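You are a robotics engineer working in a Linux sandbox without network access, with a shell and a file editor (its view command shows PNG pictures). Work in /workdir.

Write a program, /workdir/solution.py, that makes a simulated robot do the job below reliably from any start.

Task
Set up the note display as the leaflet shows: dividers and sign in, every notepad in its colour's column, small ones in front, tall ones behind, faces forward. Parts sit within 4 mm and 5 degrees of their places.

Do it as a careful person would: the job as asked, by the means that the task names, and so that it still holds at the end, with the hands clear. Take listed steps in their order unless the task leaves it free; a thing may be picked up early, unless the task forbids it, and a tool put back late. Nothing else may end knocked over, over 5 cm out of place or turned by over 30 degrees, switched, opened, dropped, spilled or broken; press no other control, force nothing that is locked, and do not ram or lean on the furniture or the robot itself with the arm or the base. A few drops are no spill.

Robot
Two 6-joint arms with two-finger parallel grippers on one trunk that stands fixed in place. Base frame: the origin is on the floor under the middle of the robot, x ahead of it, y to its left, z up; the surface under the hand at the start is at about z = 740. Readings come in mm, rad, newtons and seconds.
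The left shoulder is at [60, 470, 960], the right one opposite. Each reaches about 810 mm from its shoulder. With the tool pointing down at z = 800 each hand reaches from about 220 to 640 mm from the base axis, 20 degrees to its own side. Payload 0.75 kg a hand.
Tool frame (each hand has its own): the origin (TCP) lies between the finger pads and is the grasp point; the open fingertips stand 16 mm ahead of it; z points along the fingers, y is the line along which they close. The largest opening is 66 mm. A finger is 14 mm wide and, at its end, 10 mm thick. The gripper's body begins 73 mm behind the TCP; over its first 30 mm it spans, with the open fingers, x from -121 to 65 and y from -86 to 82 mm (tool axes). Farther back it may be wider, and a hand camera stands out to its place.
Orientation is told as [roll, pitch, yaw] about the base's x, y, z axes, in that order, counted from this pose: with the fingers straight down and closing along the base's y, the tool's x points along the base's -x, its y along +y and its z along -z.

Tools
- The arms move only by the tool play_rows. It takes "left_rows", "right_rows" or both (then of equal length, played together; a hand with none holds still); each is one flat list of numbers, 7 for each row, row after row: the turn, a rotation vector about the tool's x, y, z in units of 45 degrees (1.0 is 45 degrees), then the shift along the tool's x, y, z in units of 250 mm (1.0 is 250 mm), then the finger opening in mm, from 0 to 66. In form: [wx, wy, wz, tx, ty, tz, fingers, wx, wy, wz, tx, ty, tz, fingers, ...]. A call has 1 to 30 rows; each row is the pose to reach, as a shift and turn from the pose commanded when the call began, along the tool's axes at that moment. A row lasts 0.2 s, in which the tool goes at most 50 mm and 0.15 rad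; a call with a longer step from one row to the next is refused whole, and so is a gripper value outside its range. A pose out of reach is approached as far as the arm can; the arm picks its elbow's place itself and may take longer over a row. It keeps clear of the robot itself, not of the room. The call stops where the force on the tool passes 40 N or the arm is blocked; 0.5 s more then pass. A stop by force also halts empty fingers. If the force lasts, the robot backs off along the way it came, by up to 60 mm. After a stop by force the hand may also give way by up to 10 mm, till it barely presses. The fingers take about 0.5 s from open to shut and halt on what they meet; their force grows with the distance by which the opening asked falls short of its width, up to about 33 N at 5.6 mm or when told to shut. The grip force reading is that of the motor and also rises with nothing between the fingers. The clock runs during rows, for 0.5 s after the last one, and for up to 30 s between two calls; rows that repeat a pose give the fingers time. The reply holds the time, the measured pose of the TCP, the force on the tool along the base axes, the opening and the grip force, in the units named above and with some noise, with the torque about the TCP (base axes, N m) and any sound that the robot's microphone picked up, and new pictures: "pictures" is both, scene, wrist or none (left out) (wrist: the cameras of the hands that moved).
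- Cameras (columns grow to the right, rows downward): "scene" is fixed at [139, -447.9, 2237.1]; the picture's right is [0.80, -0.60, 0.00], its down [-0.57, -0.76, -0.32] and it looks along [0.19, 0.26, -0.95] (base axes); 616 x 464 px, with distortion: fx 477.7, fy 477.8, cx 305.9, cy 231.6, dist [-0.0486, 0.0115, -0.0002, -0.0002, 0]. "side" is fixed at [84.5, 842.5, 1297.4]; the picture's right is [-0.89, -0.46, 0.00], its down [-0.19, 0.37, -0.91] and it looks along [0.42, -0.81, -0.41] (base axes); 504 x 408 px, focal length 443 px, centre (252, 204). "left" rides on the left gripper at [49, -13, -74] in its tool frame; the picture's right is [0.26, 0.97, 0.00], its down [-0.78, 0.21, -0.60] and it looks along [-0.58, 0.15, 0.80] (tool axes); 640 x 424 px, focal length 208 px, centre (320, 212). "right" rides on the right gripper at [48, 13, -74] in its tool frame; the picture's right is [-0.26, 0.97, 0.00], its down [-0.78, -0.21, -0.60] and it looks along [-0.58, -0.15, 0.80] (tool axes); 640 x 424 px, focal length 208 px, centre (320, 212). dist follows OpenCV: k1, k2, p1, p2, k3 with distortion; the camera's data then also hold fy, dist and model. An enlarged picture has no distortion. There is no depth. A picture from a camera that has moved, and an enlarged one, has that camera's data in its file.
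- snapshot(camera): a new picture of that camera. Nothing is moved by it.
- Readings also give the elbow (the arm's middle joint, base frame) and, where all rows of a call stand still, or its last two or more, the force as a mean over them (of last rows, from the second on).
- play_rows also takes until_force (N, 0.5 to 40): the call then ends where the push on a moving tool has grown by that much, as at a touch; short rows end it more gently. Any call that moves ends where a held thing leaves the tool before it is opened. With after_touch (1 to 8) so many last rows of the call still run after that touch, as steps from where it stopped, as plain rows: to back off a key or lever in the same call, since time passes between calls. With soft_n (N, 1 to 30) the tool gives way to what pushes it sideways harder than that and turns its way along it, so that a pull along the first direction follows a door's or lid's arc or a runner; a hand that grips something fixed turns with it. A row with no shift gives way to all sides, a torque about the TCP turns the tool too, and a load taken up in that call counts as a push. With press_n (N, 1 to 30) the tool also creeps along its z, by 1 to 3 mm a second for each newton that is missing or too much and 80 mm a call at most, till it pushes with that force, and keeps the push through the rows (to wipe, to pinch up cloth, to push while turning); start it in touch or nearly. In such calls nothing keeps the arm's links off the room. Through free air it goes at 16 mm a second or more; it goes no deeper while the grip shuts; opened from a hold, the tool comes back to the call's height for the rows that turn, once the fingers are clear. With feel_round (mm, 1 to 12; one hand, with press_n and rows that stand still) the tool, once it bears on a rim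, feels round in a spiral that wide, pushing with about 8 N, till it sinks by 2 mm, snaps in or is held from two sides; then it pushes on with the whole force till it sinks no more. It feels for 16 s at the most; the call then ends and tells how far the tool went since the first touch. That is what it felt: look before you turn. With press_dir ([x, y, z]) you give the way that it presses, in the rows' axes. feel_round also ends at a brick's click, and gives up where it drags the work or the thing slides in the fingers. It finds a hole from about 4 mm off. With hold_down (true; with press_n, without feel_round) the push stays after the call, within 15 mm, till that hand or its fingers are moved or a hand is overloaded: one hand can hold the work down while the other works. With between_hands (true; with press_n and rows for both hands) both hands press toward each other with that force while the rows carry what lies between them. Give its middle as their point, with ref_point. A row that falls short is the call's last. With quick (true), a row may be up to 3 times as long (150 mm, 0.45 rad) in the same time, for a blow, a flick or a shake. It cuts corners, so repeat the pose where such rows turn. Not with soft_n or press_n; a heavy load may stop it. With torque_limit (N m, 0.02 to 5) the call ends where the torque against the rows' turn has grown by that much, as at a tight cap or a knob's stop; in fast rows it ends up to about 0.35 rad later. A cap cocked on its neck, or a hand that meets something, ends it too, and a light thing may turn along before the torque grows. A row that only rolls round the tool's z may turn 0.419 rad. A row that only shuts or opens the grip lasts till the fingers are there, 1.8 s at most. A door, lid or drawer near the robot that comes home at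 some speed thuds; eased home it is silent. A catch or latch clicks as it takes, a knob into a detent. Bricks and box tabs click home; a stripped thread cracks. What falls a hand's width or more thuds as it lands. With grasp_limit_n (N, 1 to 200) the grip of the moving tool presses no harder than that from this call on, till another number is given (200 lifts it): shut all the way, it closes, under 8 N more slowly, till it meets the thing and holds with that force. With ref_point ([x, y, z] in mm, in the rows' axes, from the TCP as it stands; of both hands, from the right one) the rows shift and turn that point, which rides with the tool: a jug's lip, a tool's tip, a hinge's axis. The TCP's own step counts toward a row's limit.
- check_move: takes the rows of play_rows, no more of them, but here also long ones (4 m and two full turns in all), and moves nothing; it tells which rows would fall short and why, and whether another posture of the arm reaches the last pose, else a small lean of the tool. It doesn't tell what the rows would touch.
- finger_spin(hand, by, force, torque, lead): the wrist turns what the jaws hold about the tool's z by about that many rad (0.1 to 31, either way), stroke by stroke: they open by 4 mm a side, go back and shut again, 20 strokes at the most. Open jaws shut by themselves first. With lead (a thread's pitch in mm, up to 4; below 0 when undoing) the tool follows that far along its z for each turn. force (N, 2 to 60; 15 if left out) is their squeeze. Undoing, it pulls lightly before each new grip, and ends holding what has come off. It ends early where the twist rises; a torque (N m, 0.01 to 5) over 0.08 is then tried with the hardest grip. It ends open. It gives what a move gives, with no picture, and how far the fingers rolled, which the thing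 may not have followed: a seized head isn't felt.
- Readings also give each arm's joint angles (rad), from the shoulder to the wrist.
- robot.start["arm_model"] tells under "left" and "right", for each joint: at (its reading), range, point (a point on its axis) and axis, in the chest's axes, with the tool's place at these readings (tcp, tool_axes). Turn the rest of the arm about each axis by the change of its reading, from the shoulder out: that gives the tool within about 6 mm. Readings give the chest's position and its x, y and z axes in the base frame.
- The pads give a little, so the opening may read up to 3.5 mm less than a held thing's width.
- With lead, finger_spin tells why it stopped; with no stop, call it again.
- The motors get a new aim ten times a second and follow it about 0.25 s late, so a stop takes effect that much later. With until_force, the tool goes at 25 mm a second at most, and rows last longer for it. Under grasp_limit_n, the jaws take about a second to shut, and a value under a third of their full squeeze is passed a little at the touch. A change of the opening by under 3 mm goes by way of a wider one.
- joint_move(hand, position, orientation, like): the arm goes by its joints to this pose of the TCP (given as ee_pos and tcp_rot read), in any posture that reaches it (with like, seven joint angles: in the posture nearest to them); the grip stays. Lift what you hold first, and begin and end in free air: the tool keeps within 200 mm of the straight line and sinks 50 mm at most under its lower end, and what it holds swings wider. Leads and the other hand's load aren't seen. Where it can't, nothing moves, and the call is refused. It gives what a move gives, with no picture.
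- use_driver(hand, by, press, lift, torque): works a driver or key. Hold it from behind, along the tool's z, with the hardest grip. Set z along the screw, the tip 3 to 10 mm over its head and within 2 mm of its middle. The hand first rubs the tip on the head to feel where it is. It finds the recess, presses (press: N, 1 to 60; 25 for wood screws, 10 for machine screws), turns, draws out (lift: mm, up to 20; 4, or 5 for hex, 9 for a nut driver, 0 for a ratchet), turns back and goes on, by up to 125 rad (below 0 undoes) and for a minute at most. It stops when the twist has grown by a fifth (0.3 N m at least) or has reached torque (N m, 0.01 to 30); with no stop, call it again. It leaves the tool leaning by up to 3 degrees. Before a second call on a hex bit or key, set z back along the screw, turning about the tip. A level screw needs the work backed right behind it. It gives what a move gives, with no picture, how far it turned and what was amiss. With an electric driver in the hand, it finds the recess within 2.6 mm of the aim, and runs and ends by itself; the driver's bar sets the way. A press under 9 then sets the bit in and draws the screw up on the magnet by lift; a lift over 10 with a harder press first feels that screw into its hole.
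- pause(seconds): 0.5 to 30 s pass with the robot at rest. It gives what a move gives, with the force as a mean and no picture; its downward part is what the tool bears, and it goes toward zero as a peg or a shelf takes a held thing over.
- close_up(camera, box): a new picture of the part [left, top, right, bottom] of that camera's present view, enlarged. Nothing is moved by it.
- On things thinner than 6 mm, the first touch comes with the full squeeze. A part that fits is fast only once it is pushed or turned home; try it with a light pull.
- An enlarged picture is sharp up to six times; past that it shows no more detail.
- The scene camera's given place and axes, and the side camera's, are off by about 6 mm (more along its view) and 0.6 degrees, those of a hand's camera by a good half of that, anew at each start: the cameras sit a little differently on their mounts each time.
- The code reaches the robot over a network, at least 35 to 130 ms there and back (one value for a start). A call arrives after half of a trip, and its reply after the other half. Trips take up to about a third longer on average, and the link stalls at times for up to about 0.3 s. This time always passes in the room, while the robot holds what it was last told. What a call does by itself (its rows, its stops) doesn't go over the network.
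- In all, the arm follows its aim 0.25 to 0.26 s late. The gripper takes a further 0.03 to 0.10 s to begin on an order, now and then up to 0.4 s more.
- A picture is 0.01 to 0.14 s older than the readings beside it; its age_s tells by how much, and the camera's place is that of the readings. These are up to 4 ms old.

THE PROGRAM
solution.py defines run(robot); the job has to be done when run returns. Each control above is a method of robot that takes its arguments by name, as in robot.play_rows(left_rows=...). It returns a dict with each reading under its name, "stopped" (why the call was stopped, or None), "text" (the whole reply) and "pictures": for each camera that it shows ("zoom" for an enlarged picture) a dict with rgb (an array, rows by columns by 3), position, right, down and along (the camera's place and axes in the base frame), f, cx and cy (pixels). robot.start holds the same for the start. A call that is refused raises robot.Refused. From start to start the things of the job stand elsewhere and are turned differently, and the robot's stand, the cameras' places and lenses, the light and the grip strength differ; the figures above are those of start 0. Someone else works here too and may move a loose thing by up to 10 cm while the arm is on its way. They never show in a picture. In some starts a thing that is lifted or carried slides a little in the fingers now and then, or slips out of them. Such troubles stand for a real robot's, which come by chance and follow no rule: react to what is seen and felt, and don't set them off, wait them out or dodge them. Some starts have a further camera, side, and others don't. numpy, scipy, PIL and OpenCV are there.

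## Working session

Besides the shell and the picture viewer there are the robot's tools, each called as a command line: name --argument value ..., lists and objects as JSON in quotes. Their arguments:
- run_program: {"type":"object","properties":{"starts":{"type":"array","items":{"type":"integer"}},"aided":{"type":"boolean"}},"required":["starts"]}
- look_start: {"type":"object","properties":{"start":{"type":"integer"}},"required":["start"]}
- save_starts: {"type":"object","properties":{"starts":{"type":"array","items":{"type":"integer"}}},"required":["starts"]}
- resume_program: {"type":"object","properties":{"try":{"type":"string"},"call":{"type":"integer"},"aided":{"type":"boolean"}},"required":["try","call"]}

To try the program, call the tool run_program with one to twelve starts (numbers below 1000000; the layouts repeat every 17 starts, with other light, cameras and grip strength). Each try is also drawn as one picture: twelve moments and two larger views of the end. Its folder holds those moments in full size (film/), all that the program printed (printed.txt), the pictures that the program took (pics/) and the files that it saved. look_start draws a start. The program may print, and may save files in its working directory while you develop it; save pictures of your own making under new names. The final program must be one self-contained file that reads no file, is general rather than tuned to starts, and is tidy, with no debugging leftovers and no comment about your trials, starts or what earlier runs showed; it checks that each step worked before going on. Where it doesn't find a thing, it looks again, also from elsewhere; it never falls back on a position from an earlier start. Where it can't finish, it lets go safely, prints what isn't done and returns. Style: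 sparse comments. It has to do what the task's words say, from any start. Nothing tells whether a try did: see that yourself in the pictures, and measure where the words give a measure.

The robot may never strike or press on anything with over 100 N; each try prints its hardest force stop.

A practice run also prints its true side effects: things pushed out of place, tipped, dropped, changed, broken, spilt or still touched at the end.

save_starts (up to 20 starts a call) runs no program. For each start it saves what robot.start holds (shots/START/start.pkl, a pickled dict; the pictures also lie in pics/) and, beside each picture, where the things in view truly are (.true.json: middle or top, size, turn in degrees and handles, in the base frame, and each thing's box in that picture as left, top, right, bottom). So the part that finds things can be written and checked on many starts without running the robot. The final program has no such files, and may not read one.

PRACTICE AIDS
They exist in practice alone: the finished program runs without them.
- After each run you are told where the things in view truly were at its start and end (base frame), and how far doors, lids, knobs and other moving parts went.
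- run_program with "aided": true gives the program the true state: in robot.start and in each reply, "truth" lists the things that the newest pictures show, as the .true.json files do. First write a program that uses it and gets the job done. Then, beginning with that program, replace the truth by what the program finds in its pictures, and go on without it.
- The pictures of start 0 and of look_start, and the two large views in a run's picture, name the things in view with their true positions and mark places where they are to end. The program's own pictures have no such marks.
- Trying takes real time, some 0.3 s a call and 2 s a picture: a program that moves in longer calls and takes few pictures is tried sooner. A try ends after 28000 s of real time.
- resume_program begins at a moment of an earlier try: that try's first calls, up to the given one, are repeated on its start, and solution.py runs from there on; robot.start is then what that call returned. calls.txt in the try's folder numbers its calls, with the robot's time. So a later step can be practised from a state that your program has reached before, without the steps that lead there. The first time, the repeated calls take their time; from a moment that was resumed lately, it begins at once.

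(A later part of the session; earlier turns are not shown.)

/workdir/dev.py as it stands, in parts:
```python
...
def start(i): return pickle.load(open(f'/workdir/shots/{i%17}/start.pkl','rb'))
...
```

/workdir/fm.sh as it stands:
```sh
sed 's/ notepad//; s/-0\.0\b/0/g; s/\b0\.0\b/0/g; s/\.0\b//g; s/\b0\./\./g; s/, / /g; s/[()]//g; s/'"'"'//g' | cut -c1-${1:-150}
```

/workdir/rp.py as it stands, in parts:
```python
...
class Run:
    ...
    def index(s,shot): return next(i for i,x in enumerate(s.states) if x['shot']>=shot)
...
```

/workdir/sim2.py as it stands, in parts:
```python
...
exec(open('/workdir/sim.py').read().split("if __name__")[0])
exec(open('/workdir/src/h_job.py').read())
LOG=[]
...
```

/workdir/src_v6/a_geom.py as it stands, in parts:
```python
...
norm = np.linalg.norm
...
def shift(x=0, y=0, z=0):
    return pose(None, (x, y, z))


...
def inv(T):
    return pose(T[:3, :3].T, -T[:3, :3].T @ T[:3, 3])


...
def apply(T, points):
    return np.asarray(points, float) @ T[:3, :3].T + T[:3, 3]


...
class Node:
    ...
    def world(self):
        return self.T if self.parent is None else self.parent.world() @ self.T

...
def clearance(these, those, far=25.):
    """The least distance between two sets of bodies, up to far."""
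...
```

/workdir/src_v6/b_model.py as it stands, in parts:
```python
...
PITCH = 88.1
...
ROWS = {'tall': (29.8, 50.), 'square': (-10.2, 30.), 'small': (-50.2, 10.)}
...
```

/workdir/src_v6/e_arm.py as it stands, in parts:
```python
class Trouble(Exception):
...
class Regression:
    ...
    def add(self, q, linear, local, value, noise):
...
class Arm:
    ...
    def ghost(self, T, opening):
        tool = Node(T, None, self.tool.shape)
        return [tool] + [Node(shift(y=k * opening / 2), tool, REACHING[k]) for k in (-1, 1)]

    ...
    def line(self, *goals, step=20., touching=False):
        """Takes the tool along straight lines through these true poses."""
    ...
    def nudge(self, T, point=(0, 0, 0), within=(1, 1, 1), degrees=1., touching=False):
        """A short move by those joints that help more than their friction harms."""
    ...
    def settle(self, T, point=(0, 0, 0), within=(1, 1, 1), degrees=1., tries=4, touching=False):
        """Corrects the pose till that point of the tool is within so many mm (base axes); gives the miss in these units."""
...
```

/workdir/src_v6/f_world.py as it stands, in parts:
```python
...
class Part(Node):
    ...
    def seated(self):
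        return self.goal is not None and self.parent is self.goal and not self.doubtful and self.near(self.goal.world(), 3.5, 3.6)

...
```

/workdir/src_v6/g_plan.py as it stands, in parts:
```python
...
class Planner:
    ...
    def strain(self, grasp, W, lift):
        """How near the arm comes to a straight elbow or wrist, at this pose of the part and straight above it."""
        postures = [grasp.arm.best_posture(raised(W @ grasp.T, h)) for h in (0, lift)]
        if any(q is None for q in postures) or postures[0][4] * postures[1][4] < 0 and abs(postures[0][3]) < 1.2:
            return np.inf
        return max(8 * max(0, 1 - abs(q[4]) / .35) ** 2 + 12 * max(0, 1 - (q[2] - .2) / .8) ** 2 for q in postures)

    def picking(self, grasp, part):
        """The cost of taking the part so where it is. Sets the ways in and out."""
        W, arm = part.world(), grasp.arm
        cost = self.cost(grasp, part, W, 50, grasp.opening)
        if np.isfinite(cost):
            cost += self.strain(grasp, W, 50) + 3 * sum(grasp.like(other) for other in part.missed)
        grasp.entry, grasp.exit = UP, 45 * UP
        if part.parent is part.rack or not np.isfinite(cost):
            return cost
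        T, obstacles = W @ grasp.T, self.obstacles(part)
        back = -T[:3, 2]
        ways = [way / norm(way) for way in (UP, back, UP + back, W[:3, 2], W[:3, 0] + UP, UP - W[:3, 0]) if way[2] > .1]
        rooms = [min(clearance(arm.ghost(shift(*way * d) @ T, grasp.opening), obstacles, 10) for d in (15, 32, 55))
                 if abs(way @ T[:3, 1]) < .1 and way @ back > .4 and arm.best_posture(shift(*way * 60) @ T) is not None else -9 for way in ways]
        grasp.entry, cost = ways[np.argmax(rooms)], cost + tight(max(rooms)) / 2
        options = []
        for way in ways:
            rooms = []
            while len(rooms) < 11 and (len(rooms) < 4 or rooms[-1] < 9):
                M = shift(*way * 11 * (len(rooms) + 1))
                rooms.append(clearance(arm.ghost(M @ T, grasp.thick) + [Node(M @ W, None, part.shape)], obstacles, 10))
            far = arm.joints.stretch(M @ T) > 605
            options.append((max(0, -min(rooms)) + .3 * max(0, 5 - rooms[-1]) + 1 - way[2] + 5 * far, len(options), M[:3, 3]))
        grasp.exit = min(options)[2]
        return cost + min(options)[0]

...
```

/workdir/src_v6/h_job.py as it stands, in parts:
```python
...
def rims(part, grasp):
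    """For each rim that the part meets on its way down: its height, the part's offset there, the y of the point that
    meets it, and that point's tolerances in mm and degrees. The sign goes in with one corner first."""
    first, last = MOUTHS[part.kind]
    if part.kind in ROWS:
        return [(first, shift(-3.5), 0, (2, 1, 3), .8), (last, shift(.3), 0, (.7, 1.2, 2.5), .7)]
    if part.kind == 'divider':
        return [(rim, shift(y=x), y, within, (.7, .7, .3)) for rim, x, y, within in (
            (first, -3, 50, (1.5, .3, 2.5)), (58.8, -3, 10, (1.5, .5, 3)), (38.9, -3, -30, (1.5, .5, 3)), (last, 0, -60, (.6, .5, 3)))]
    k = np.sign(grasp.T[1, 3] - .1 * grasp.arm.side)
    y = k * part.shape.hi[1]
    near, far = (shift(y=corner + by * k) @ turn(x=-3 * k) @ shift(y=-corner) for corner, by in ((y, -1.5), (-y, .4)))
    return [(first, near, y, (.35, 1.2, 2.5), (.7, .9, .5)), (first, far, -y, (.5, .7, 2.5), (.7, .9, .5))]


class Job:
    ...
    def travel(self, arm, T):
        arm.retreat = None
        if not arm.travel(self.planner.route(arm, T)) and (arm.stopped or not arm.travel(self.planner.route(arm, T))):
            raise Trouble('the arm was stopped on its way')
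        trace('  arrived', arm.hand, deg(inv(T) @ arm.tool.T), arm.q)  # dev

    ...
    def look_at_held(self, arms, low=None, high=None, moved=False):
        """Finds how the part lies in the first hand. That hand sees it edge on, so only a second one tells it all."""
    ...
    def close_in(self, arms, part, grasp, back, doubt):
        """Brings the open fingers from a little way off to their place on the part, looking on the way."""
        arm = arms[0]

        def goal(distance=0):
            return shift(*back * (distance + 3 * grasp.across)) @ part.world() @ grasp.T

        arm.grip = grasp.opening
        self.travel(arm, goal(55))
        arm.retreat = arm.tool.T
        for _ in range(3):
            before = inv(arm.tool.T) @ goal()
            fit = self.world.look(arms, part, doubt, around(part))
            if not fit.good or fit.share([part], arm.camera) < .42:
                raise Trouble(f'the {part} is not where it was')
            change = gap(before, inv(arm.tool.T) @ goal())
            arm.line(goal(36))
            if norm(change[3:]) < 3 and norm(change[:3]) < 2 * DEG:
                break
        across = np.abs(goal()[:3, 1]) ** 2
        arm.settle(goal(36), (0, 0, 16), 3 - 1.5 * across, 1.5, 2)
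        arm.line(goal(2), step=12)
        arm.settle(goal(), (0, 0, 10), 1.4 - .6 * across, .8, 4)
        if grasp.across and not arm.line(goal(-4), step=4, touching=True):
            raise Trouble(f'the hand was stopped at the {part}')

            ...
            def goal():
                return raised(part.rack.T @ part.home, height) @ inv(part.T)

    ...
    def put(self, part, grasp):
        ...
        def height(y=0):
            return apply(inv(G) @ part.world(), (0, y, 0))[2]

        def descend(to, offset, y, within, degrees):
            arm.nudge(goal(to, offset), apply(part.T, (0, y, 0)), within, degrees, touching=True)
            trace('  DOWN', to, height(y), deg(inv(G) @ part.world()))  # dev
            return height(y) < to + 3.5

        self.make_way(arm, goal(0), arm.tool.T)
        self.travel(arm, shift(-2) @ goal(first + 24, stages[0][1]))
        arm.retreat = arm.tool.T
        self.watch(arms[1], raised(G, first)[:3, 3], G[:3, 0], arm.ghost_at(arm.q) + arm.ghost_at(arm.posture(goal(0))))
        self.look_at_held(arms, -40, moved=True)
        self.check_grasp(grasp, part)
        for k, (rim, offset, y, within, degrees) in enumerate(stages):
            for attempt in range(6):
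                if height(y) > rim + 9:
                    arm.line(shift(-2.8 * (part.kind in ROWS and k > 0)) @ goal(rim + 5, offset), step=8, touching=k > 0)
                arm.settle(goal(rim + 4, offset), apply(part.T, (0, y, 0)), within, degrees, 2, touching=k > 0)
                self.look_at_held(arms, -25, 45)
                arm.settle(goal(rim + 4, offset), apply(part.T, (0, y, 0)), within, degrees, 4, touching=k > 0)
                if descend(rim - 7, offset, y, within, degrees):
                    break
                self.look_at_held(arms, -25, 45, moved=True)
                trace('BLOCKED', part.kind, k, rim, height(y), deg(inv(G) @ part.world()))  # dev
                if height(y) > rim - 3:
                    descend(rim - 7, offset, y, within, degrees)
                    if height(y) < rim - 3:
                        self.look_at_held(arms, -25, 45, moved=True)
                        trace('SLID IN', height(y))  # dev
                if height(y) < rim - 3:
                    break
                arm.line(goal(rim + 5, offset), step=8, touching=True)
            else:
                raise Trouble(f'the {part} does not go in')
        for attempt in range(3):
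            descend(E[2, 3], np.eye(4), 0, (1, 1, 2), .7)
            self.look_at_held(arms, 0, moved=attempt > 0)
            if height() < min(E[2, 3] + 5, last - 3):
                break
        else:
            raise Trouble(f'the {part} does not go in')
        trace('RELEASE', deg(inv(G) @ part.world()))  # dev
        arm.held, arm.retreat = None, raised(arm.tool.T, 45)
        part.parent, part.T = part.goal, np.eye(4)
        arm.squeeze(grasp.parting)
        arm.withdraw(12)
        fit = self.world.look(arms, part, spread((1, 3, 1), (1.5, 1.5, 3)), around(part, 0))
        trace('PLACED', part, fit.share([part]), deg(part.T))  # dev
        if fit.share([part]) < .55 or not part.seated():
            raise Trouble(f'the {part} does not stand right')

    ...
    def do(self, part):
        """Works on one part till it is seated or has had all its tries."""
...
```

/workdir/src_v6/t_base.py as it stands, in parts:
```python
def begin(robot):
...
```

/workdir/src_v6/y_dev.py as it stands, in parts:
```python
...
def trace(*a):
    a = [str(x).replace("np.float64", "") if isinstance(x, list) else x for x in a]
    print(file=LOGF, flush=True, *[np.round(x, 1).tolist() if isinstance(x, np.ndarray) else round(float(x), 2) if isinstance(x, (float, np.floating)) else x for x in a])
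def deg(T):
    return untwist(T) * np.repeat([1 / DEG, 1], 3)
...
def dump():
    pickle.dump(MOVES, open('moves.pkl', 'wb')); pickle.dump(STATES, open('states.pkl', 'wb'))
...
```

View /workdir/v/a.png

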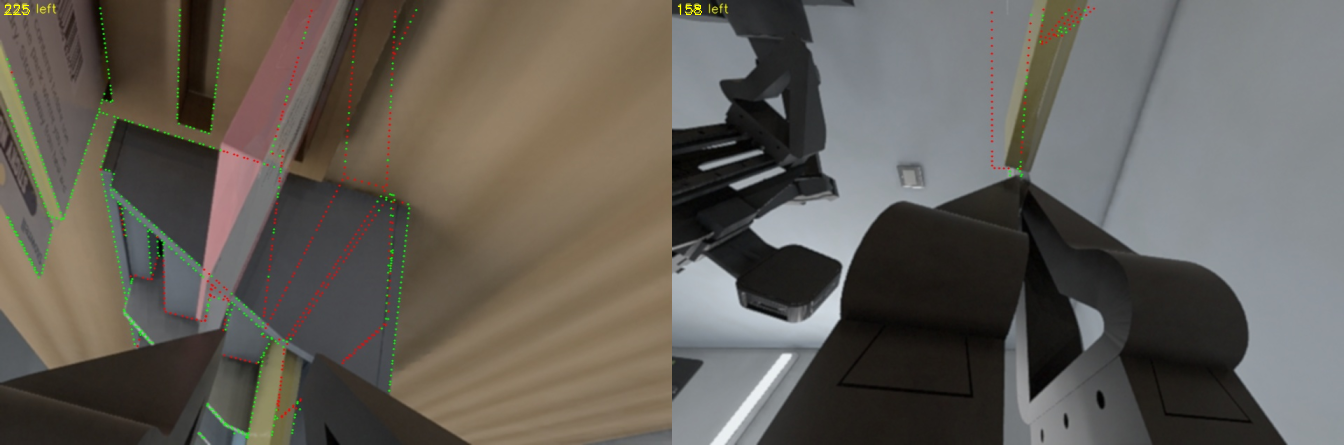

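```bash
cd /workdir && python3 - <<'E'
p='src/h_job.py'; s=open(p).read()
s=s.replace('''        return [(first, shift(-3.5), 0, (2, 1, 3), .8), (last, shift(.3), 0, (.7, 1.2, 2.5), .7)]
''','''        column = part.goal.T[1, 3]
        side_wall = [(45, shift(-3, -np.sign(column)), 0, (2, 1, 3), .8)] if abs(column) > PITCH else []
        return [(first, shift(-3.5), 0, (2, 1, 3), .8), *side_wall, (last, shift(.3), 0, (.7, 1.2, 2.5), .7)]
''')
a=s.index("        for k, (rim, offset, y, within, degrees) in enumerate(stages):"); b=s.index("        trace('RELEASE'")
s=s[:a]+'''        for k, (rim, offset, y, within, degrees) in enumerate(stages):
            way_down = shift(-2.8) if part.kind in ROWS and rim == last else np.eye(4)
            for attempt in range(6):
                if height(y) > rim + 9:
                    if k > 0:
                        arm.settle(goal(height(y), way_down @ offset), point(y), np.add(within, (2, .5, 9)), 1.5, 2, touching=True)
                    arm.line(goal(rim + 5, way_down @ offset), step=8, touching=k > 0)
                if height(y) < rim + 16:
                    arm.settle(goal(rim + 4, offset), point(y), within, degrees, 2, touching=k > 0)
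                    self.look_at_held(arms, -25, 45)
                    arm.settle(goal(rim + 4, offset), point(y), within, degrees, 4, touching=k > 0)
                    if descend(rim - 7, offset, y, within, degrees):
                        break
                self.look_at_held(arms, -25, 45, moved=True)
                trace('BLOCKED', part.kind, k, rim, height(y), deg(inv(G) @ part.world()))  # dev
                if abs(height(y) - rim - 1) < 4:
                    descend(rim - 7, offset, y, within, degrees)
                    if height(y) < rim - 3:
                        self.look_at_held(arms, -25, 45, moved=True)
                        trace('SLID IN', height(y))  # dev
                if height(y) < rim - 3:
                    break
                arm.line(goal(max(rim, height(y)) + 5, offset), step=8, touching=True)
            else:
                raise Trouble(f'the {part} does not go in')
        for attempt in range(3):
            descend(E[2, 3], np.eye(4), 0, (1, 1, 2), .7)
            self.look_at_held(arms, 0, moved=attempt > 0)
            if height() < min(E[2, 3] + 5 + 2.5 * attempt, last - 3):
                break
        else:
            raise Trouble(f'the {part} does not go in')
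'''+s[b:]
s=s.replace('''        def descend(to, offset, y, within, degrees):
            arm.nudge(goal(to, offset), apply(part.T, (0, y, 0)), within''','''        def point(y):
            return apply(part.T, (0, y, 0))

        def descend(to, offset, y, within, degrees):
            arm.nudge(goal(to, offset), point(y), within''')
s=s.replace('''        arm.grip = grasp.opening
        self.travel(arm, goal(55))
''','''        clear = next((d for d in range(26, 55, 4) if clearance(arm.ghost(goal(d), 0), [part], 2) > 0), 55)
        arm.grip = grasp.opening
        self.travel(arm, goal(clear + 27))
''')
s=s.replace("            arm.line(goal(36))\n","            arm.line(goal(clear + 9))\n").replace("arm.settle(goal(36), (0, 0, 16)","arm.settle(goal(clear + 9), (0, 0, 16)")
s=s.replace("        arm.retreat = arm.tool.T\n        for _ in range(3):","        arm.retreat = arm.tool.T\n        trace('  clear', clear)  # dev\n        for _ in range(3):")
open(p,'w').write(s)
p='src/g_plan.py'; s=open(p).read()
s=s.replace('''        W, arm = part.world(), grasp.arm
        cost = self.cost(grasp, part, W, 50, grasp.opening)
        if np.isfinite(cost):
            cost += self.strain(grasp, W, 50) +''','''        W, arm, lift = part.world(), grasp.arm, 70 if 9 < grasp.thick < 10 else 50
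        cost = self.cost(grasp, part, W, lift, grasp.opening)
        if np.isfinite(cost):
            cost += self.strain(grasp, W, lift) +''')
open(p,'w').write(s)
E
cat src/a_geom.py | sed -n '60,180p'; cat sim.py
```

```text
def untwist(T):
    return np.r_[rotvec(T), T[:3, 3]]


def apply(T, points):
    return np.asarray(points, float) @ T[:3, :3].T + T[:3, 3]


def blend(A, B, s):
    return A @ twist(untwist(inv(A) @ B) * s)


def spread(degrees, mm, about=(0, 0, 0)):
    """The standard deviations of a pose as a matrix with one column for each way in which it is free."""
    s = np.r_[np.broadcast_to(degrees, 3) * DEG, np.broadcast_to(mm, 3)]
    L = np.eye(6)
    L[3:, :3] = np.cross(np.eye(3), about)
    return (L * s)[:, s > 0]


def widened(A, B):
    return np.linalg.cholesky(A @ A.T + B @ B.T)


def aimed(z, y, p):
    z = z / norm(z)
    x = np.cross(y, z) / norm(np.cross(y, z))
    return pose(np.c_[x, np.cross(z, x), z], p)


def raised(T, height):
    return shift(z=height) @ T


# ---------------------------------------------------------------- solids

class Solid:
    def __init__(self, points, stuff, drawn=True):
        self.points, self.stuff, self.drawn = np.array(points, float), stuff, drawn
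        planes = []
        for e in ConvexHull(self.points).equations:
            if not any(np.abs(e - p).max() < 1e-4 for p in planes):
                planes.append(e)
        self.planes = np.array(planes)
        on = np.abs(self.points @ self.planes[:, :3].T + self.planes[:, 3]) < 1e-4
        self.edges = []
        for i, j in itertools.combinations(range(len(on)), 2):
            both = self.planes[on[i] & on[j], :3]
            if len(both) >= 2 and both[0] @ both[1] < 0.995:
                self.edges.append((i, j, both[0], both[1]))


def box(x, y, z, stuff, drawn=True):
    return Solid(list(itertools.product(x, y, z)), stuff, drawn)


class Shape:
    """Solids, with points along their edges."""

    def __init__(self, solids, step=1.5):
        self.solids = solids
        most = max(len(s.planes) for s in solids)
        self.planes = np.array([np.resize(s.planes, (most, 4)) for s in solids])
        rows = []
        for k, s in enumerate(solids):
            for i, j, a, b in s.edges:
                d = s.points[j] - s.points[i]
                n = max(2, int(norm(d) / step))
                for t in (np.arange(n) + .5) / n:
                    rows.append(np.r_[s.points[i] + t * d, d / n, a, b, k, i, j, t])
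        rows = np.array(rows)
        self.at, self.step, self.side_a, self.side_b = np.split(rows[:, :12], 4, axis=1)
        self.owner = rows[:, 12].astype(int)
        self.source = rows[:, 13:]
        self.drawn = np.array([s.drawn for s in solids])[self.owner]
        corners = np.vstack([s.points for s in solids])
        self.lo, self.hi = corners.min(0), corners.max(0)
        self.probes = np.vstack([corners, self.at[::4]])


class Node:
    """A frame, fixed to its parent, that may carry a shape."""

    def __init__(self, T, parent=None, shape=None):
        self.T, self.parent, self.shape = T, parent, shape
        self.colour = None

    def world(self):
        return self.T if self.parent is None else self.parent.world() @ self.T

    def under(self, other):
        return self is other or (self.parent is not None and self.parent.under(other))

    def attach(self, parent):
        T = self.world()
        self.parent, self.T = parent, T if parent is None else inv(parent.world()) @ T


def bounds(nodes):
    """The bodies' poses, and the middles and half sizes of upright boxes round them."""
    W = np.array([node.world() for node in nodes])
    lo, hi = np.array([(node.shape.lo, node.shape.hi) for node in nodes]).transpose(1, 0, 2)[..., None]
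    return W, (W[:, :3, :3] @ (lo + hi))[..., 0] / 2 + W[:, :3, 3], (np.abs(W[:, :3, :3]) @ (hi - lo))[..., 0] / 2


def clearance(these, those, far=25.):
    """The least distance between two sets of bodies, up to far."""
    (A, middle_a, half_a), (B, middle_b, half_b) = bounds(these), bounds(those)
    apart = (np.abs(middle_a[:, None] - middle_b) - half_a[:, None] - half_b).max(2)
    for i, j in zip(*np.unravel_index(np.argsort(apart, None), apart.shape)):
        if apart[i, j] > max(far, 0):
            break
        for one, other, T in ((these[i], those[j], inv(B[j]) @ A[i]), (those[j], these[i], inv(A[i]) @ B[j])):
            p, shape = apply(T, one.shape.probes), other.shape
            p = p[np.maximum(shape.lo - p, p - shape.hi).max(1) < far]
            if len(p):
                depths = (shape.planes.reshape(-1, 4) @ np.vstack([p.T, np.ones(len(p))])).reshape(len(shape.planes), -1, len(p))
                far = min(far, depths.max(1).min())
    return far
"""offline: a World built from truth, for planner tests"""
import sys; sys.path.insert(0,'/workdir')
import json,glob
for f in ('a_geom','b_model','c_vision','c_search','d_kin','e_arm','f_world','g_plan','y_dev'): exec(open(f'/workdir/src/{f}.py').read())
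src=open('/workdir/dev.py').read(); exec(src[src.index('def truth'):src.index('def world')])
def make(st):
    class R: start=pickle.load(open(f'/workdir/shots/{st%17}/start.pkl','rb'))
    w=World(R); tr=truth(st); D=pickle.load(open('/workdir/D.pkl','rb'))[st%17]
    w.display.T=shift(round((D[0,3]-25)/50)*50+25,round((D[1,3]+90)/50)*50-90,740)
    for r,n in zip(w.racks,'LRVS'): r.T=tr[n]
    for p,c in zip(w.parts,'pink blue green yellow blue pink yellow green pink blue green yellow'.split()): p.colour=c
    return w
if __name__=='__main__':
  for st in map(int,sys.argv[1:]):
    w=make(st); P=Planner(w); print('start',st,w.display.T[:2,3])
    for part in w.assign(COLOURS):
        t=time.time()
        try:
            gs,spots=P.plan(part); take=gs[-1]; E=take.ending
            a=take.arm; G=part.goal.world()@E
            a.held=None; a.grip=take.opening
            busy=[n for h in (0,MOUTHS[part.kind][0]+18) for n in a.ghost_at(a.best_posture(raised(G@take.T,min(h,MOUTHS[part.kind][0]+10))))]
            P.post(w.other(a),raised(G,MOUTHS[part.kind][0])[:3,3],G[:3,0],busy)
        except Trouble as e: print('TROUBLE',e)
        part.parent,part.T=part.goal,np.eye(4)
        if time.time()-t>3: print('   slow',round(time.time()-t,1))
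```

```bash
cd /workdir && for d in runs/0{18,19,20,21,22,35}_start*; do [ -f $d/trace.txt ] && grep -E "slipped|left the tool|^FOUND|not seen in" $d/trace.txt | ./fm.sh 125 | sed "s/^/${d:5} /; s/TROUBLE the //; s/stopped in row.*hand: //"; done | head -40; cat src/t_drop.py | head -70
```

```text
018_start0 LOST the pink square slipped out of the fingers [.1 65.9 .2 .5] [.1 .1 -.1 -.5 -.1 10.3] 763
018_start1 divider is not seen in the hand 62
018_start5 LOST the pink small slipped out of the fingers [.1 65.6 17.4 .1] [0 .2 -.5 83.6 -403.4 83.1] 944
018_start5 sign is not seen in the hand 986
018_start7 LOST the blue square slipped out of the fingers [.1 8.2 0 1.2] [-.2 .4 -.2 -2.4 -.9 9.5] 606
020_start1 FOUND pink tall 1.23 rack [0 -.1 -.1 518.2 118.8 745.8] T[-1.7 -.3 0]
020_start1 FOUND pink tall 1.24 rack [0 -.1 0 518.5 118.8 745.9] T[-1.4 -.3 .1]
020_start1 FOUND pink tall 1.18 rack [0 -.1 .1 519 119.2 745.3] T[-.8 0 -.5]
020_start1 FOUND pink tall 1.13 rack [-.1 0 0 518.1 118.8 745.8] T[-1.7 -.2 0]
020_start1 FOUND pink tall 1.13 rack [0 .2 .1 518 119.3 744.7] T[-1.6 .1 -1.1]
020_start1 FOUND pink tall 1.26 rack [-.1 .1 -.1 518.1 118.6 745.8] T[-1.5 -.4 0]
020_start1 FOUND pink tall 1.18 rack [.2 .2 0 517.7 119.3 745.6] T[-1.8 0 -.2]
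020_start1 FOUND divider 1.03 goal [.1 -.1 -89.8 480.2 -45.3 750] T[-.8 -.4 0]
020_start1 FOUND divider 1.09 goal [0 -.1 -89.6 480.8 -221 749.9] T[.9 -.1 -.1]
020_start1 FOUND blue square 1.54 rack [-.1 -.3 4.3 484.5 -384.1 746.4] T[.4 -.1 .7]
020_start4 FOUND pink tall 1.16 rack [-.1 -.3 -1.7 508.4 167.4 746.1] T[1.3 -.6 .3]
020_start4 FOUND pink tall 1.1 rack [0 0 -1.7 507.8 167.5 746.6] T[1.1 -.6 .8]
020_start4 FOUND pink tall 1.12 astray [179.9 -2.7 0 508.1 167.6 849.6] T?
020_start4 yellow small is not seen in the hand [31.7 .2 0 65.9] [417.6 42.4 769.5] call 1221
020_start4 yellow small is not seen in the hand [31.2 .2 0 65.9] [420 40.7 772] call 1264
020_start4 yellow small is not seen in the hand [31.7 .2 0 65.9] [418.9 38.1 773.8] call 1311
020_start4 yellow small is not seen in the hand [31.5 .2 0 65.9] [420.7 39 773] call 1357
020_start4 yellow small is not seen in the hand [31.4 .2 .1 65.9] [420.8 39.7 772.7] call 1405
020_start4 yellow small is not seen in the hand [31.9 .2 .1 65.9] [418.3 41.3 772.7] call 1451
020_start4 yellow small is not seen in the hand [31.6 .2 0 65.9] [420.6 39.4 771.7] call 1497
020_start4 yellow small is not seen in the hand [31.6 .2 0 65.9] [421.1 41.3 772.3] call 1535
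020_start5 FOUND blue tall 1.2 rack [-.2 -.3 .2 439.2 126.7 746.7] T[2.7 -.7 .9]
020_start5 FOUND blue tall 1.18 rack [-.4 -.3 .2 439.6 125.9 745.1] T[3.1 -1.3 -.7]
020_start5 FOUND pink tall 1.16 rack [-.1 -.4 .3 479.6 127.6 746.2] T[3.1 .1 .4]
020_start5 FOUND pink tall 1.13 rack [0 0 .4 479.3 127.2 745.9] T[3.2 -.5 .1]
020_start5 FOUND pink tall 1.12 rack [-.1 -.3 .3 479.4 127.5 746] T[3 -.1 .2]
020_start5 FOUND pink tall 1.13 rack [-.1 -.5 .5 479.6 127.8 746.5] T[3 .3 .7]
020_start5 FOUND pink tall 1.16 rack [-.1 -.3 .3 479.5 127.7 746] T[3.1 .1 .2]
020_start5 FOUND pink tall 1.14 rack [-.1 -.3 .3 479.6 127.5 745.9] T[3.1 0 .1]
020_start5 FOUND pink tall 1.12 rack [0 0 .4 479.3 127.1 745.9] T[3.2 -.6 .1]
020_start5 FOUND divider 1.21 goal [-.2 -.1 -90.6 421.8 -57.4 749.9] T[.6 -.9 -.1]
020_start5 FOUND divider 1.18 goal [-.1 -.2 -90.5 420 -232.9 750.6] T[-.3 -.4 .6]
020_start8 FOUND pink tall 1.1 rack [-.1 -.4 -.5 547.7 183.9 746.2] T[0 -.8 .4]
020_start8 FOUND pink tall 1.2 rack [0 -.3 -.5 547.7 184.2 746.2] T[.1 -.6 .4]
020_start8 FOUND pink tall 1.09 rack [-.1 -.4 -.5 547.9 184 746.3] T[.2 -.8 .5]

    def park(self):
        for arm in self.world.arms:
            arm.grip = 66.
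            self.travel(arm, self.world.park_pose(arm))

    def run(self):
        world = self.world
        world.survey()
        for arm in world.arms:
            world.calibrate(arm)
        for arm in world.arms:
            D = world.display.T
            self.watch(arm, apply(D, (-76, -40 * arm.side, 17)), D[:3, 0], world.other(arm).bodies)
            self.rest(arm)
        order = world.assign(COLOURS)
        rng = np.random.default_rng(int(abs(world.racks[0].T[0, 3]) * 10))
        log = []
        for k in (0, 3 + rng.integers(4), 7 + rng.integers(4), 11 + rng.integers(4), 15, 3 + rng.integers(4), 7 + rng.integers(4)):
            part = order[k]
            if part.parent is not part.rack: continue
            try:
                grasps, spots = self.planner.plan(part)
                arm = grasps[0].arm
                try:
                    self.pick(part, grasps[0])
                    T = spots[0] if spots else raised(part.goal.world(), MOUTHS[part.kind][0] + 24)
                    path = self.planner.route(arm, T @ inv(part.T))
                    arm.follow(path[:max(1, int(len(path) * rng.uniform(.1, 1)))])
                except Lost as e:
                    trace('LOST', e)
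                W = part.world(); arm.held = None
                arm.squeeze(12); arm.line(raised(arm.tool.T, 30))
                part.parent, part.T = None, shift(z=-900)
                self.park()
                TRUTH['log'] = []
                wide = world.scene_view()
                views = [close_view(world.robot, 'scene', wide, corners(W[0, 3] + np.array([-170, 170]), W[1, 3] + np.array([-170, 170]), (TABLE, TABLE + 100)))]
                cands = [t for t in TRUTH['log'][0] if part.kind in t['name'] and not any(norm(np.array(t['centre']) - c) < 15 for c in
                         [apply(p.world(), (0, 0, p.shape.hi[2] / 2)) for p in world.parts] + [x[2]['centre'] for x in log])]
                t = min(cands, key=lambda t: norm(t['centre'][:2] - W[:2, 3]))
                c = np.array(t['centre'])
                trace('DROP', part, W[:3, 3], t)
                for a in world.arms:
                    try:
                        self.watch(a, c, UP, world.other(a).bodies)
                        fit = world.look([a], close=lambda: c + corners((-90, 90), (-90, 90), (-40, 60)))
                        views += fit.views
                    except Trouble as e:
                        trace('TROUBLE', e)
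                remember(world, views, state_of(world))
                log.append((len(STATES) - 1, world.parts.index(part), t, W))
                pickle.dump(log, open('drops.pkl', 'wb')); dump()
                for a in world.arms: self.rest(a)
            except Trouble as e:
                trace('TROUBLE', e)
                for a in world.arms: a.held = None
                part.parent, part.T = None, shift(z=-900)


def run(robot):
    robot = Spy(robot)
    Job(robot).run()
    dump()
```

```bash
cd /workdir && cat > src/t_drop2.py <<'E'


class Butter:
    """Opens the fingers for a moment once a held part has gone so far."""
    def __init__(self, robot): self._r, self.arm, self.left, self.job = robot, None, None, None
    def __getattr__(self, name): return getattr(self._r, name)
    def play_rows(self, **k):
        for arm in self.job.world.arms if self.job and self.left is not None else ():
            key = arm.hand + '_rows'
            if key in k and arm.held is not None:
                rows = np.reshape(k[key], (-1, 7)).copy()
                steps = np.cumsum(norm(np.diff(np.vstack([np.zeros(3), rows[:, 3:6] * 250]), axis=0), axis=1))
                if steps[-1] > self.left:
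                    i = int(np.argmax(steps > self.left))
                    extra = max(0, i + 3 - len(rows))
                    rows = np.vstack([rows] + [rows[-1:]] * extra)
                    if len(rows) <= 30:
                        rows[i:i + 2, 6] = arm.opening + 9
                        k[key] = rows.ravel().tolist(); self.left = None
                        trace('DROPPED', arm.held, arm.held.world()[:3, 3])
                else:
                    self.left -= steps[-1]
        return self._r.play_rows(**k)


def run(robot):
    global TRIES
    TRIES = 4
    butter = Butter(robot)
    job, world, order = begin(butter)
    butter.job = job
    rng = np.random.default_rng(int(abs(robot.start['pictures']['scene']['position'][0]) * 1000) + SEED)
    picks = [3 + rng.integers(4), 7 + rng.integers(4), 11 + rng.integers(4)]
    picks = [[rng.integers(3)] + picks, picks + [15], picks + [3 + rng.integers(12)]][rng.integers(3)]
    try:
        for k in dict.fromkeys(picks):
            part = order[k]
            butter.left = rng.uniform(25, 170)
            trace('CASE', part, butter.left)
            job.do(part)
            trace('RESULT', part, part.seated(), part.tries, '' if part.seated() else part.trouble, '' if part.seated() else deg(part.world()))
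    except Trouble as t:
        trace('STOPPED', t)
    dump()


SEED = 0
E
./build.sh src/g_plan.py src/h_job.py src/t_base.py src/t_drop2.py
```

```text
(no output)
```

run_program --starts '[1,2,4,5,7,8]' --aided true

```text
start 1: the program ran to its end; ended at 961 s after 768 calls; force stops 0; side effects: none; picture: runs/036_start1/film.png
truly, at the start (base frame, mm): small bagged notepad middle [313.0, 113.0, 784.0], turned -90.0 degrees; small bagged notepad middle [353.0, 113.0, 784.0], turned -90.0 degrees; square bagged notepad middle [393.0, 112.0, 796.0], turned -90.0 degrees; square bagged notepad middle [433.0, 112.0, 796.0], turned -90.0 degrees; tall bagged notepad middle [473.0, 112.0, 812.0], turned -90.0 degrees; tall bagged notepad middle [513.0, 112.0, 812.0], turned -90.0 degrees; small bagged notepad middle [357.0, -400.0, 784.0], turned -86.0 degrees; small bagged notepad middle [397.0, -397.0, 784.0], turned -86.0 degrees; square bagged notepad middle [437.0, -394.0, 796.0], turned -86.0 degrees; square bagged notepad middle [477.0, -391.0, 796.0], turned -86.0 degrees; tall bagged notepad middle [517.0, -388.0, 812.0], turned -86.0 degrees; tall bagged notepad middle [557.0, -385.0, 812.0], turned -86.0 degrees; display divider middle [414.0, -493.0, 805.0], turned -94.0 degrees; display divider middle [412.0, -523.0, 805.0], turned -94.0 degrees; display divider middle [409.0, -553.0, 805.0], turned -94.0 degrees; header sign middle [445.0, 240.0, 788.0], turned -3.0 degrees
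truly, at the end (base frame, mm): small bagged notepad middle [313.0, 113.0, 784.0], turned -90.0 degrees; small bagged notepad middle [353.0, 113.0, 784.0], turned -90.0 degrees; square bagged notepad middle [393.0, 113.0, 796.0], turned -90.0 degrees; square bagged notepad middle [433.0, 113.0, 796.0], turned -90.0 degrees; tall bagged notepad middle [462.0, 112.0, 812.0], turned -90.0 degrees; tall bagged notepad middle [485.0, 111.0, 817.0], turned -90.0 degrees; small bagged notepad middle [313.0, -403.0, 756.0], turned -86.0 degrees; small bagged notepad middle [397.0, -397.0, 784.0], turned -86.0 degrees; square bagged notepad middle [437.0, -394.0, 796.0], turned -86.0 degrees; square bagged notepad middle [466.0, -96.0, 820.0], turned -90.0 degrees; tall bagged notepad middle [517.0, -388.0, 812.0], turned -86.0 degrees; tall bagged notepad middle [556.0, -385.0, 812.0], turned -86.0 degrees; display divider middle [414.0, -493.0, 805.0], turned -94.0 degrees; display divider middle [412.0, -523.0, 805.0], turned -94.0 degrees; display divider middle [409.0, -553.0, 805.0], turned -94.0 degrees; header sign middle [554.0, -141.0, 937.0], turned -90.0 degrees

start 2: the program ran to its end; ended at 653 s after 531 calls; force stops 0; side effects: none; picture: runs/036_start2/film.png
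truly, at the start (base frame, mm): small bagged notepad middle [374.0, 72.0, 784.0], turned -89.0 degrees; small bagged notepad middle [414.0, 73.0, 784.0], turned -89.0 degrees; square bagged notepad middle [454.0, 74.0, 796.0], turned -89.0 degrees; square bagged notepad middle [494.0, 75.0, 796.0], turned -89.0 degrees; tall bagged notepad middle [534.0, 76.0, 812.0], turned -89.0 degrees; tall bagged notepad middle [574.0, 77.0, 812.0], turned -89.0 degrees; small bagged notepad middle [382.0, -445.0, 784.0], turned -90.0 degrees; small bagged notepad middle [422.0, -445.0, 784.0], turned -90.0 degrees; square bagged notepad middle [462.0, -445.0, 796.0], turned -90.0 degrees; square bagged notepad middle [502.0, -445.0, 796.0], turned -90.0 degrees; tall bagged notepad middle [542.0, -444.0, 812.0], turned -90.0 degrees; tall bagged notepad middle [582.0, -444.0, 812.0], turned -90.0 degrees; display divider middle [348.0, -553.0, 805.0], turned -81.0 degrees; display divider middle [352.0, -582.0, 805.0], turned -81.0 degrees; display divider middle [357.0, -612.0, 805.0], turned -81.0 degrees; header sign middle [464.0, 225.0, 788.0], turned -27.0 degrees
truly, at the end (base frame, mm): small bagged notepad middle [426.0, -322.0, 788.0], turned -90.0 degrees; small bagged notepad middle [414.0, 73.0, 784.0], turned -89.0 degrees; square bagged notepad middle [454.0, 74.0, 796.0], turned -89.0 degrees; square bagged notepad middle [466.0, -57.0, 820.0], turned -90.0 degrees; tall bagged notepad middle [504.0, -147.0, 856.0], turned -90.0 degrees; tall bagged notepad middle [574.0, 77.0, 812.0], turned -89.0 degrees; small bagged notepad middle [382.0, -445.0, 784.0], turned -90.0 degrees; small bagged notepad middle [422.0, -445.0, 784.0], turned -90.0 degrees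; square bagged notepad middle [462.0, -445.0, 796.0], turned -90.0 degrees; square bagged notepad middle [502.0, -445.0, 796.0], turned -90.0 degrees; tall bagged notepad middle [542.0, -444.0, 812.0], turned -90.0 degrees; tall bagged notepad middle [582.0, -444.0, 812.0], turned -90.0 degrees; display divider middle [474.0, -102.0, 809.0], turned -90.0 degrees; display divider middle [351.0, -582.0, 805.0], turned -81.0 degrees; display divider middle [356.0, -612.0, 805.0], turned -81.0 degrees; header sign middle [464.0, 225.0, 788.0], turned -27.0 degrees

start 4: the program ran to its end; ended at 817 s after 636 calls; force stops 0; side effects: none; picture: runs/036_start4/film.png
truly, at the start (base frame, mm): small bagged notepad middle [313.0, 175.0, 784.0], turned -91.0 degrees; small bagged notepad middle [353.0, 174.0, 784.0], turned -91.0 degrees; square bagged notepad middle [393.0, 173.0, 796.0], turned -91.0 degrees; square bagged notepad middle [433.0, 172.0, 796.0], turned -91.0 degrees; tall bagged notepad middle [473.0, 171.0, 812.0], turned -91.0 degrees; tall bagged notepad middle [513.0, 170.0, 812.0], turned -91.0 degrees; small bagged notepad middle [314.0, -357.0, 784.0], turned -84.0 degrees; small bagged notepad middle [354.0, -353.0, 784.0], turned -84.0 degrees; square bagged notepad middle [394.0, -349.0, 796.0], turned -84.0 degrees; square bagged notepad middle [434.0, -345.0, 796.0], turned -84.0 degrees; tall bagged notepad middle [474.0, -341.0, 812.0], turned -84.0 degrees; tall bagged notepad middle [513.0, -336.0, 812.0], turned -84.0 degrees; display divider middle [469.0, -482.0, 805.0], turned -63.0 degrees; display divider middle [483.0, -509.0, 805.0], turned -63.0 degrees; display divider middle [497.0, -535.0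, 805.0], turned -63.0 degrees; header sign middle [373.0, 290.0, 788.0], turned 2.0 degrees
truly, at the end (base frame, mm): small bagged notepad middle [314.0, 173.0, 784.0], turned -92.0 degrees; small bagged notepad middle [353.0, 174.0, 784.0], turned -91.0 degrees; square bagged notepad middle [393.0, 173.0, 796.0], turned -91.0 degrees; square bagged notepad middle [433.0, 172.0, 796.0], turned -91.0 degrees; tall bagged notepad middle [473.0, 171.0, 812.0], turned -91.0 degrees; tall bagged notepad middle [513.0, 170.0, 812.0], turned -91.0 degrees; small bagged notepad middle [263.0, -364.0, 752.0], turned -84.0 degrees; small bagged notepad middle [353.0, -353.0, 784.0], turned -84.0 degrees; square bagged notepad middle [466.0, -222.0, 820.0], turned -90.0 degrees; square bagged notepad middle [433.0, -345.0, 796.0], turned -84.0 degrees; tall bagged notepad middle [344.0, 22.0, 779.0], turned 8.0 degrees; tall bagged notepad middle [504.0, 41.0, 856.0], turned -90.0 degrees; display divider middle [469.0, -482.0, 805.0], turned -63.0 degrees; display divider middle [483.0, -509.0, 805.0], turned -63.0 degrees; display divider middle [497.0, -535.0, 805.0], turned -63.0 degrees; header sign middle [393.0, 257.0, 764.0], turned -2.0 degrees

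start 5: the program ran to its end; ended at 711 s after 528 calls; force stops 0; side effects: none; picture: runs/036_start5/film.png
truly, at the start (base frame, mm): small bagged notepad middle [279.0, 129.0, 784.0], turned -89.0 degrees; small bagged notepad middle [319.0, 130.0, 784.0], turned -89.0 degrees; square bagged notepad middle [359.0, 131.0, 796.0], turned -89.0 degrees; square bagged notepad middle [399.0, 131.0, 796.0], turned -89.0 degrees; tall bagged notepad middle [439.0, 132.0, 812.0], turned -89.0 degrees; tall bagged notepad middle [479.0, 132.0, 812.0], turned -89.0 degrees; small bagged notepad middle [299.0, -403.0, 784.0], turned -87.0 degrees; small bagged notepad middle [339.0, -401.0, 784.0], turned -87.0 degrees; square bagged notepad middle [378.0, -399.0, 796.0], turned -87.0 degrees; square bagged notepad middle [418.0, -397.0, 796.0], turned -87.0 degrees; tall bagged notepad middle [458.0, -396.0, 812.0], turned -87.0 degrees; tall bagged notepad middle [498.0, -394.0, 812.0], turned -87.0 degrees; display divider middle [446.0, -534.0, 805.0], turned -99.0 degrees; display divider middle [441.0, -564.0, 805.0], turned -99.0 degrees; display divider middle [437.0, -594.0, 805.0], turned -99.0 degrees; header sign middle [378.0, 242.0, 788.0], turned 1.0 degrees
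truly, at the end (base frame, mm): small bagged notepad middle [279.0, 129.0, 784.0], turned -89.0 degrees; small bagged notepad middle [319.0, 128.0, 784.0], turned -89.0 degrees; square bagged notepad middle [359.0, 130.0, 796.0], turned -89.0 degrees; square bagged notepad middle [399.0, 131.0, 796.0], turned -89.0 degrees; tall bagged notepad middle [455.0, -97.0, 856.0], turned -89.0 degrees; tall bagged notepad middle [479.0, 132.0, 812.0], turned -89.0 degrees; small bagged notepad middle [375.0, -10.0, 788.0], turned -90.0 degrees; small bagged notepad middle [347.0, -400.0, 784.0], turned -87.0 degrees; square bagged notepad middle [379.0, -398.0, 796.0], turned -87.0 degrees; square bagged notepad middle [401.0, -398.0, 801.0], turned -87.0 degrees; tall bagged notepad middle [475.0, -394.0, 812.0], turned -87.0 degrees; tall bagged notepad middle [515.0, -392.0, 812.0], turned -87.0 degrees; display divider middle [446.0, -534.0, 805.0], turned -99.0 degrees; display divider middle [441.0, -564.0, 805.0], turned -99.0 degrees; display divider middle [437.0, -594.0, 805.0], turned -99.0 degrees; header sign middle [397.0, 216.0, 764.0], turned 0.0 degrees

start 7: the program ran to its end; ended at 712 s after 559 calls; force stops 0; side effects: none; picture: runs/036_start7/film.png
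truly, at the start (base frame, mm): small bagged notepad middle [306.0, 172.0, 784.0], turned -95.0 degrees; small bagged notepad middle [346.0, 169.0, 784.0], turned -95.0 degrees; square bagged notepad middle [386.0, 166.0, 796.0], turned -95.0 degrees; square bagged notepad middle [426.0, 163.0, 796.0], turned -95.0 degrees; tall bagged notepad middle [466.0, 159.0, 812.0], turned -95.0 degrees; tall bagged notepad middle [506.0, 156.0, 812.0], turned -95.0 degrees; small bagged notepad middle [370.0, -348.0, 784.0], turned -87.0 degrees; small bagged notepad middle [410.0, -346.0, 784.0], turned -87.0 degrees; square bagged notepad middle [449.0, -344.0, 796.0], turned -87.0 degrees; square bagged notepad middle [489.0, -342.0, 796.0], turned -87.0 degrees; tall bagged notepad middle [529.0, -341.0, 812.0], turned -87.0 degrees; tall bagged notepad middle [569.0, -339.0, 812.0], turned -87.0 degrees; display divider middle [385.0, -450.0, 805.0], turned -84.0 degrees; display divider middle [388.0, -479.0, 805.0], turned -84.0 degrees; display divider middle [391.0, -509.0, 805.0], turned -84.0 degrees; header sign middle [394.0, 318.0, 788.0], turned 12.0 degrees
truly, at the end (base frame, mm): small bagged notepad middle [376.0, -224.0, 788.0], turned -91.0 degrees; small bagged notepad middle [346.0, 169.0, 784.0], turned -95.0 degrees; square bagged notepad middle [416.0, -133.0, 820.0], turned -90.0 degrees; square bagged notepad middle [426.0, 162.0, 796.0], turned -95.0 degrees; tall bagged notepad middle [456.0, -46.0, 856.0], turned -90.0 degrees; tall bagged notepad middle [506.0, 156.0, 812.0], turned -95.0 degrees; small bagged notepad middle [370.0, -348.0, 784.0], turned -87.0 degrees; small bagged notepad middle [410.0, -346.0, 784.0], turned -87.0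 degrees; square bagged notepad middle [449.0, -344.0, 796.0], turned -87.0 degrees; square bagged notepad middle [489.0, -342.0, 796.0], turned -87.0 degrees; tall bagged notepad middle [529.0, -341.0, 812.0], turned -87.0 degrees; tall bagged notepad middle [569.0, -339.0, 812.0], turned -87.0 degrees; display divider middle [385.0, -450.0, 805.0], turned -84.0 degrees; display divider middle [388.0, -479.0, 805.0], turned -84.0 degrees; display divider middle [391.0, -509.0, 805.0], turned -84.0 degrees; header sign middle [412.0, 268.0, 764.0], turned 10.0 degrees

start 8: the program ran to its end; ended at 546 s after 407 calls; force stops 0; side effects: none; picture: runs/036_start8/film.png
truly, at the start (base frame, mm): small bagged notepad middle [349.0, 182.0, 784.0], turned -91.0 degrees; small bagged notepad middle [389.0, 181.0, 784.0], turned -91.0 degrees; square bagged notepad middle [429.0, 181.0, 796.0], turned -91.0 degrees; square bagged notepad middle [469.0, 181.0, 796.0], turned -91.0 degrees; tall bagged notepad middle [509.0, 180.0, 812.0], turned -91.0 degrees; tall bagged notepad middle [549.0, 180.0, 812.0], turned -91.0 degrees; small bagged notepad middle [405.0, -335.0, 784.0], turned -94.0 degrees; small bagged notepad middle [445.0, -338.0, 784.0], turned -94.0 degrees; square bagged notepad middle [485.0, -341.0, 796.0], turned -94.0 degrees; square bagged notepad middle [525.0, -344.0, 796.0], turned -94.0 degrees; tall bagged notepad middle [565.0, -347.0, 812.0], turned -94.0 degrees; tall bagged notepad middle [605.0, -350.0, 812.0], turned -94.0 degrees; display divider middle [522.0, -451.0, 805.0], turned -86.0 degrees; display divider middle [524.0, -481.0, 805.0], turned -86.0 degrees; display divider middle [526.0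, -511.0, 805.0], turned -86.0 degrees; header sign middle [478.0, 323.0, 788.0], turned 4.0 degrees
truly, at the end (base frame, mm): small bagged notepad middle [349.0, 182.0, 784.0], turned -91.0 degrees; small bagged notepad middle [389.0, 181.0, 784.0], turned -91.0 degrees; square bagged notepad middle [429.0, 181.0, 796.0], turned -91.0 degrees; square bagged notepad middle [469.0, 181.0, 796.0], turned -91.0 degrees; tall bagged notepad middle [509.0, 180.0, 812.0], turned -91.0 degrees; tall bagged notepad middle [549.0, 180.0, 812.0], turned -91.0 degrees; small bagged notepad middle [476.0, 41.0, 788.0], turned -90.0 degrees; small bagged notepad middle [446.0, -338.0, 784.0], turned -94.0 degrees; square bagged notepad middle [512.0, -342.0, 801.0], turned -94.0 degrees; square bagged notepad middle [533.0, -345.0, 796.0], turned -94.0 degrees; tall bagged notepad middle [555.0, -133.0, 856.0], turned -90.0 degrees; tall bagged notepad middle [605.0, -350.0, 812.0], turned -94.0 degrees; display divider middle [522.0, -451.0, 805.0], turned -86.0 degrees; display divider middle [524.0, -481.0, 805.0], turned -86.0 degrees; display divider middle [526.0, -511.0, 805.0], turned -86.0 degrees; header sign middle [478.0, 323.0, 788.0], turned 4.0 degrees
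```

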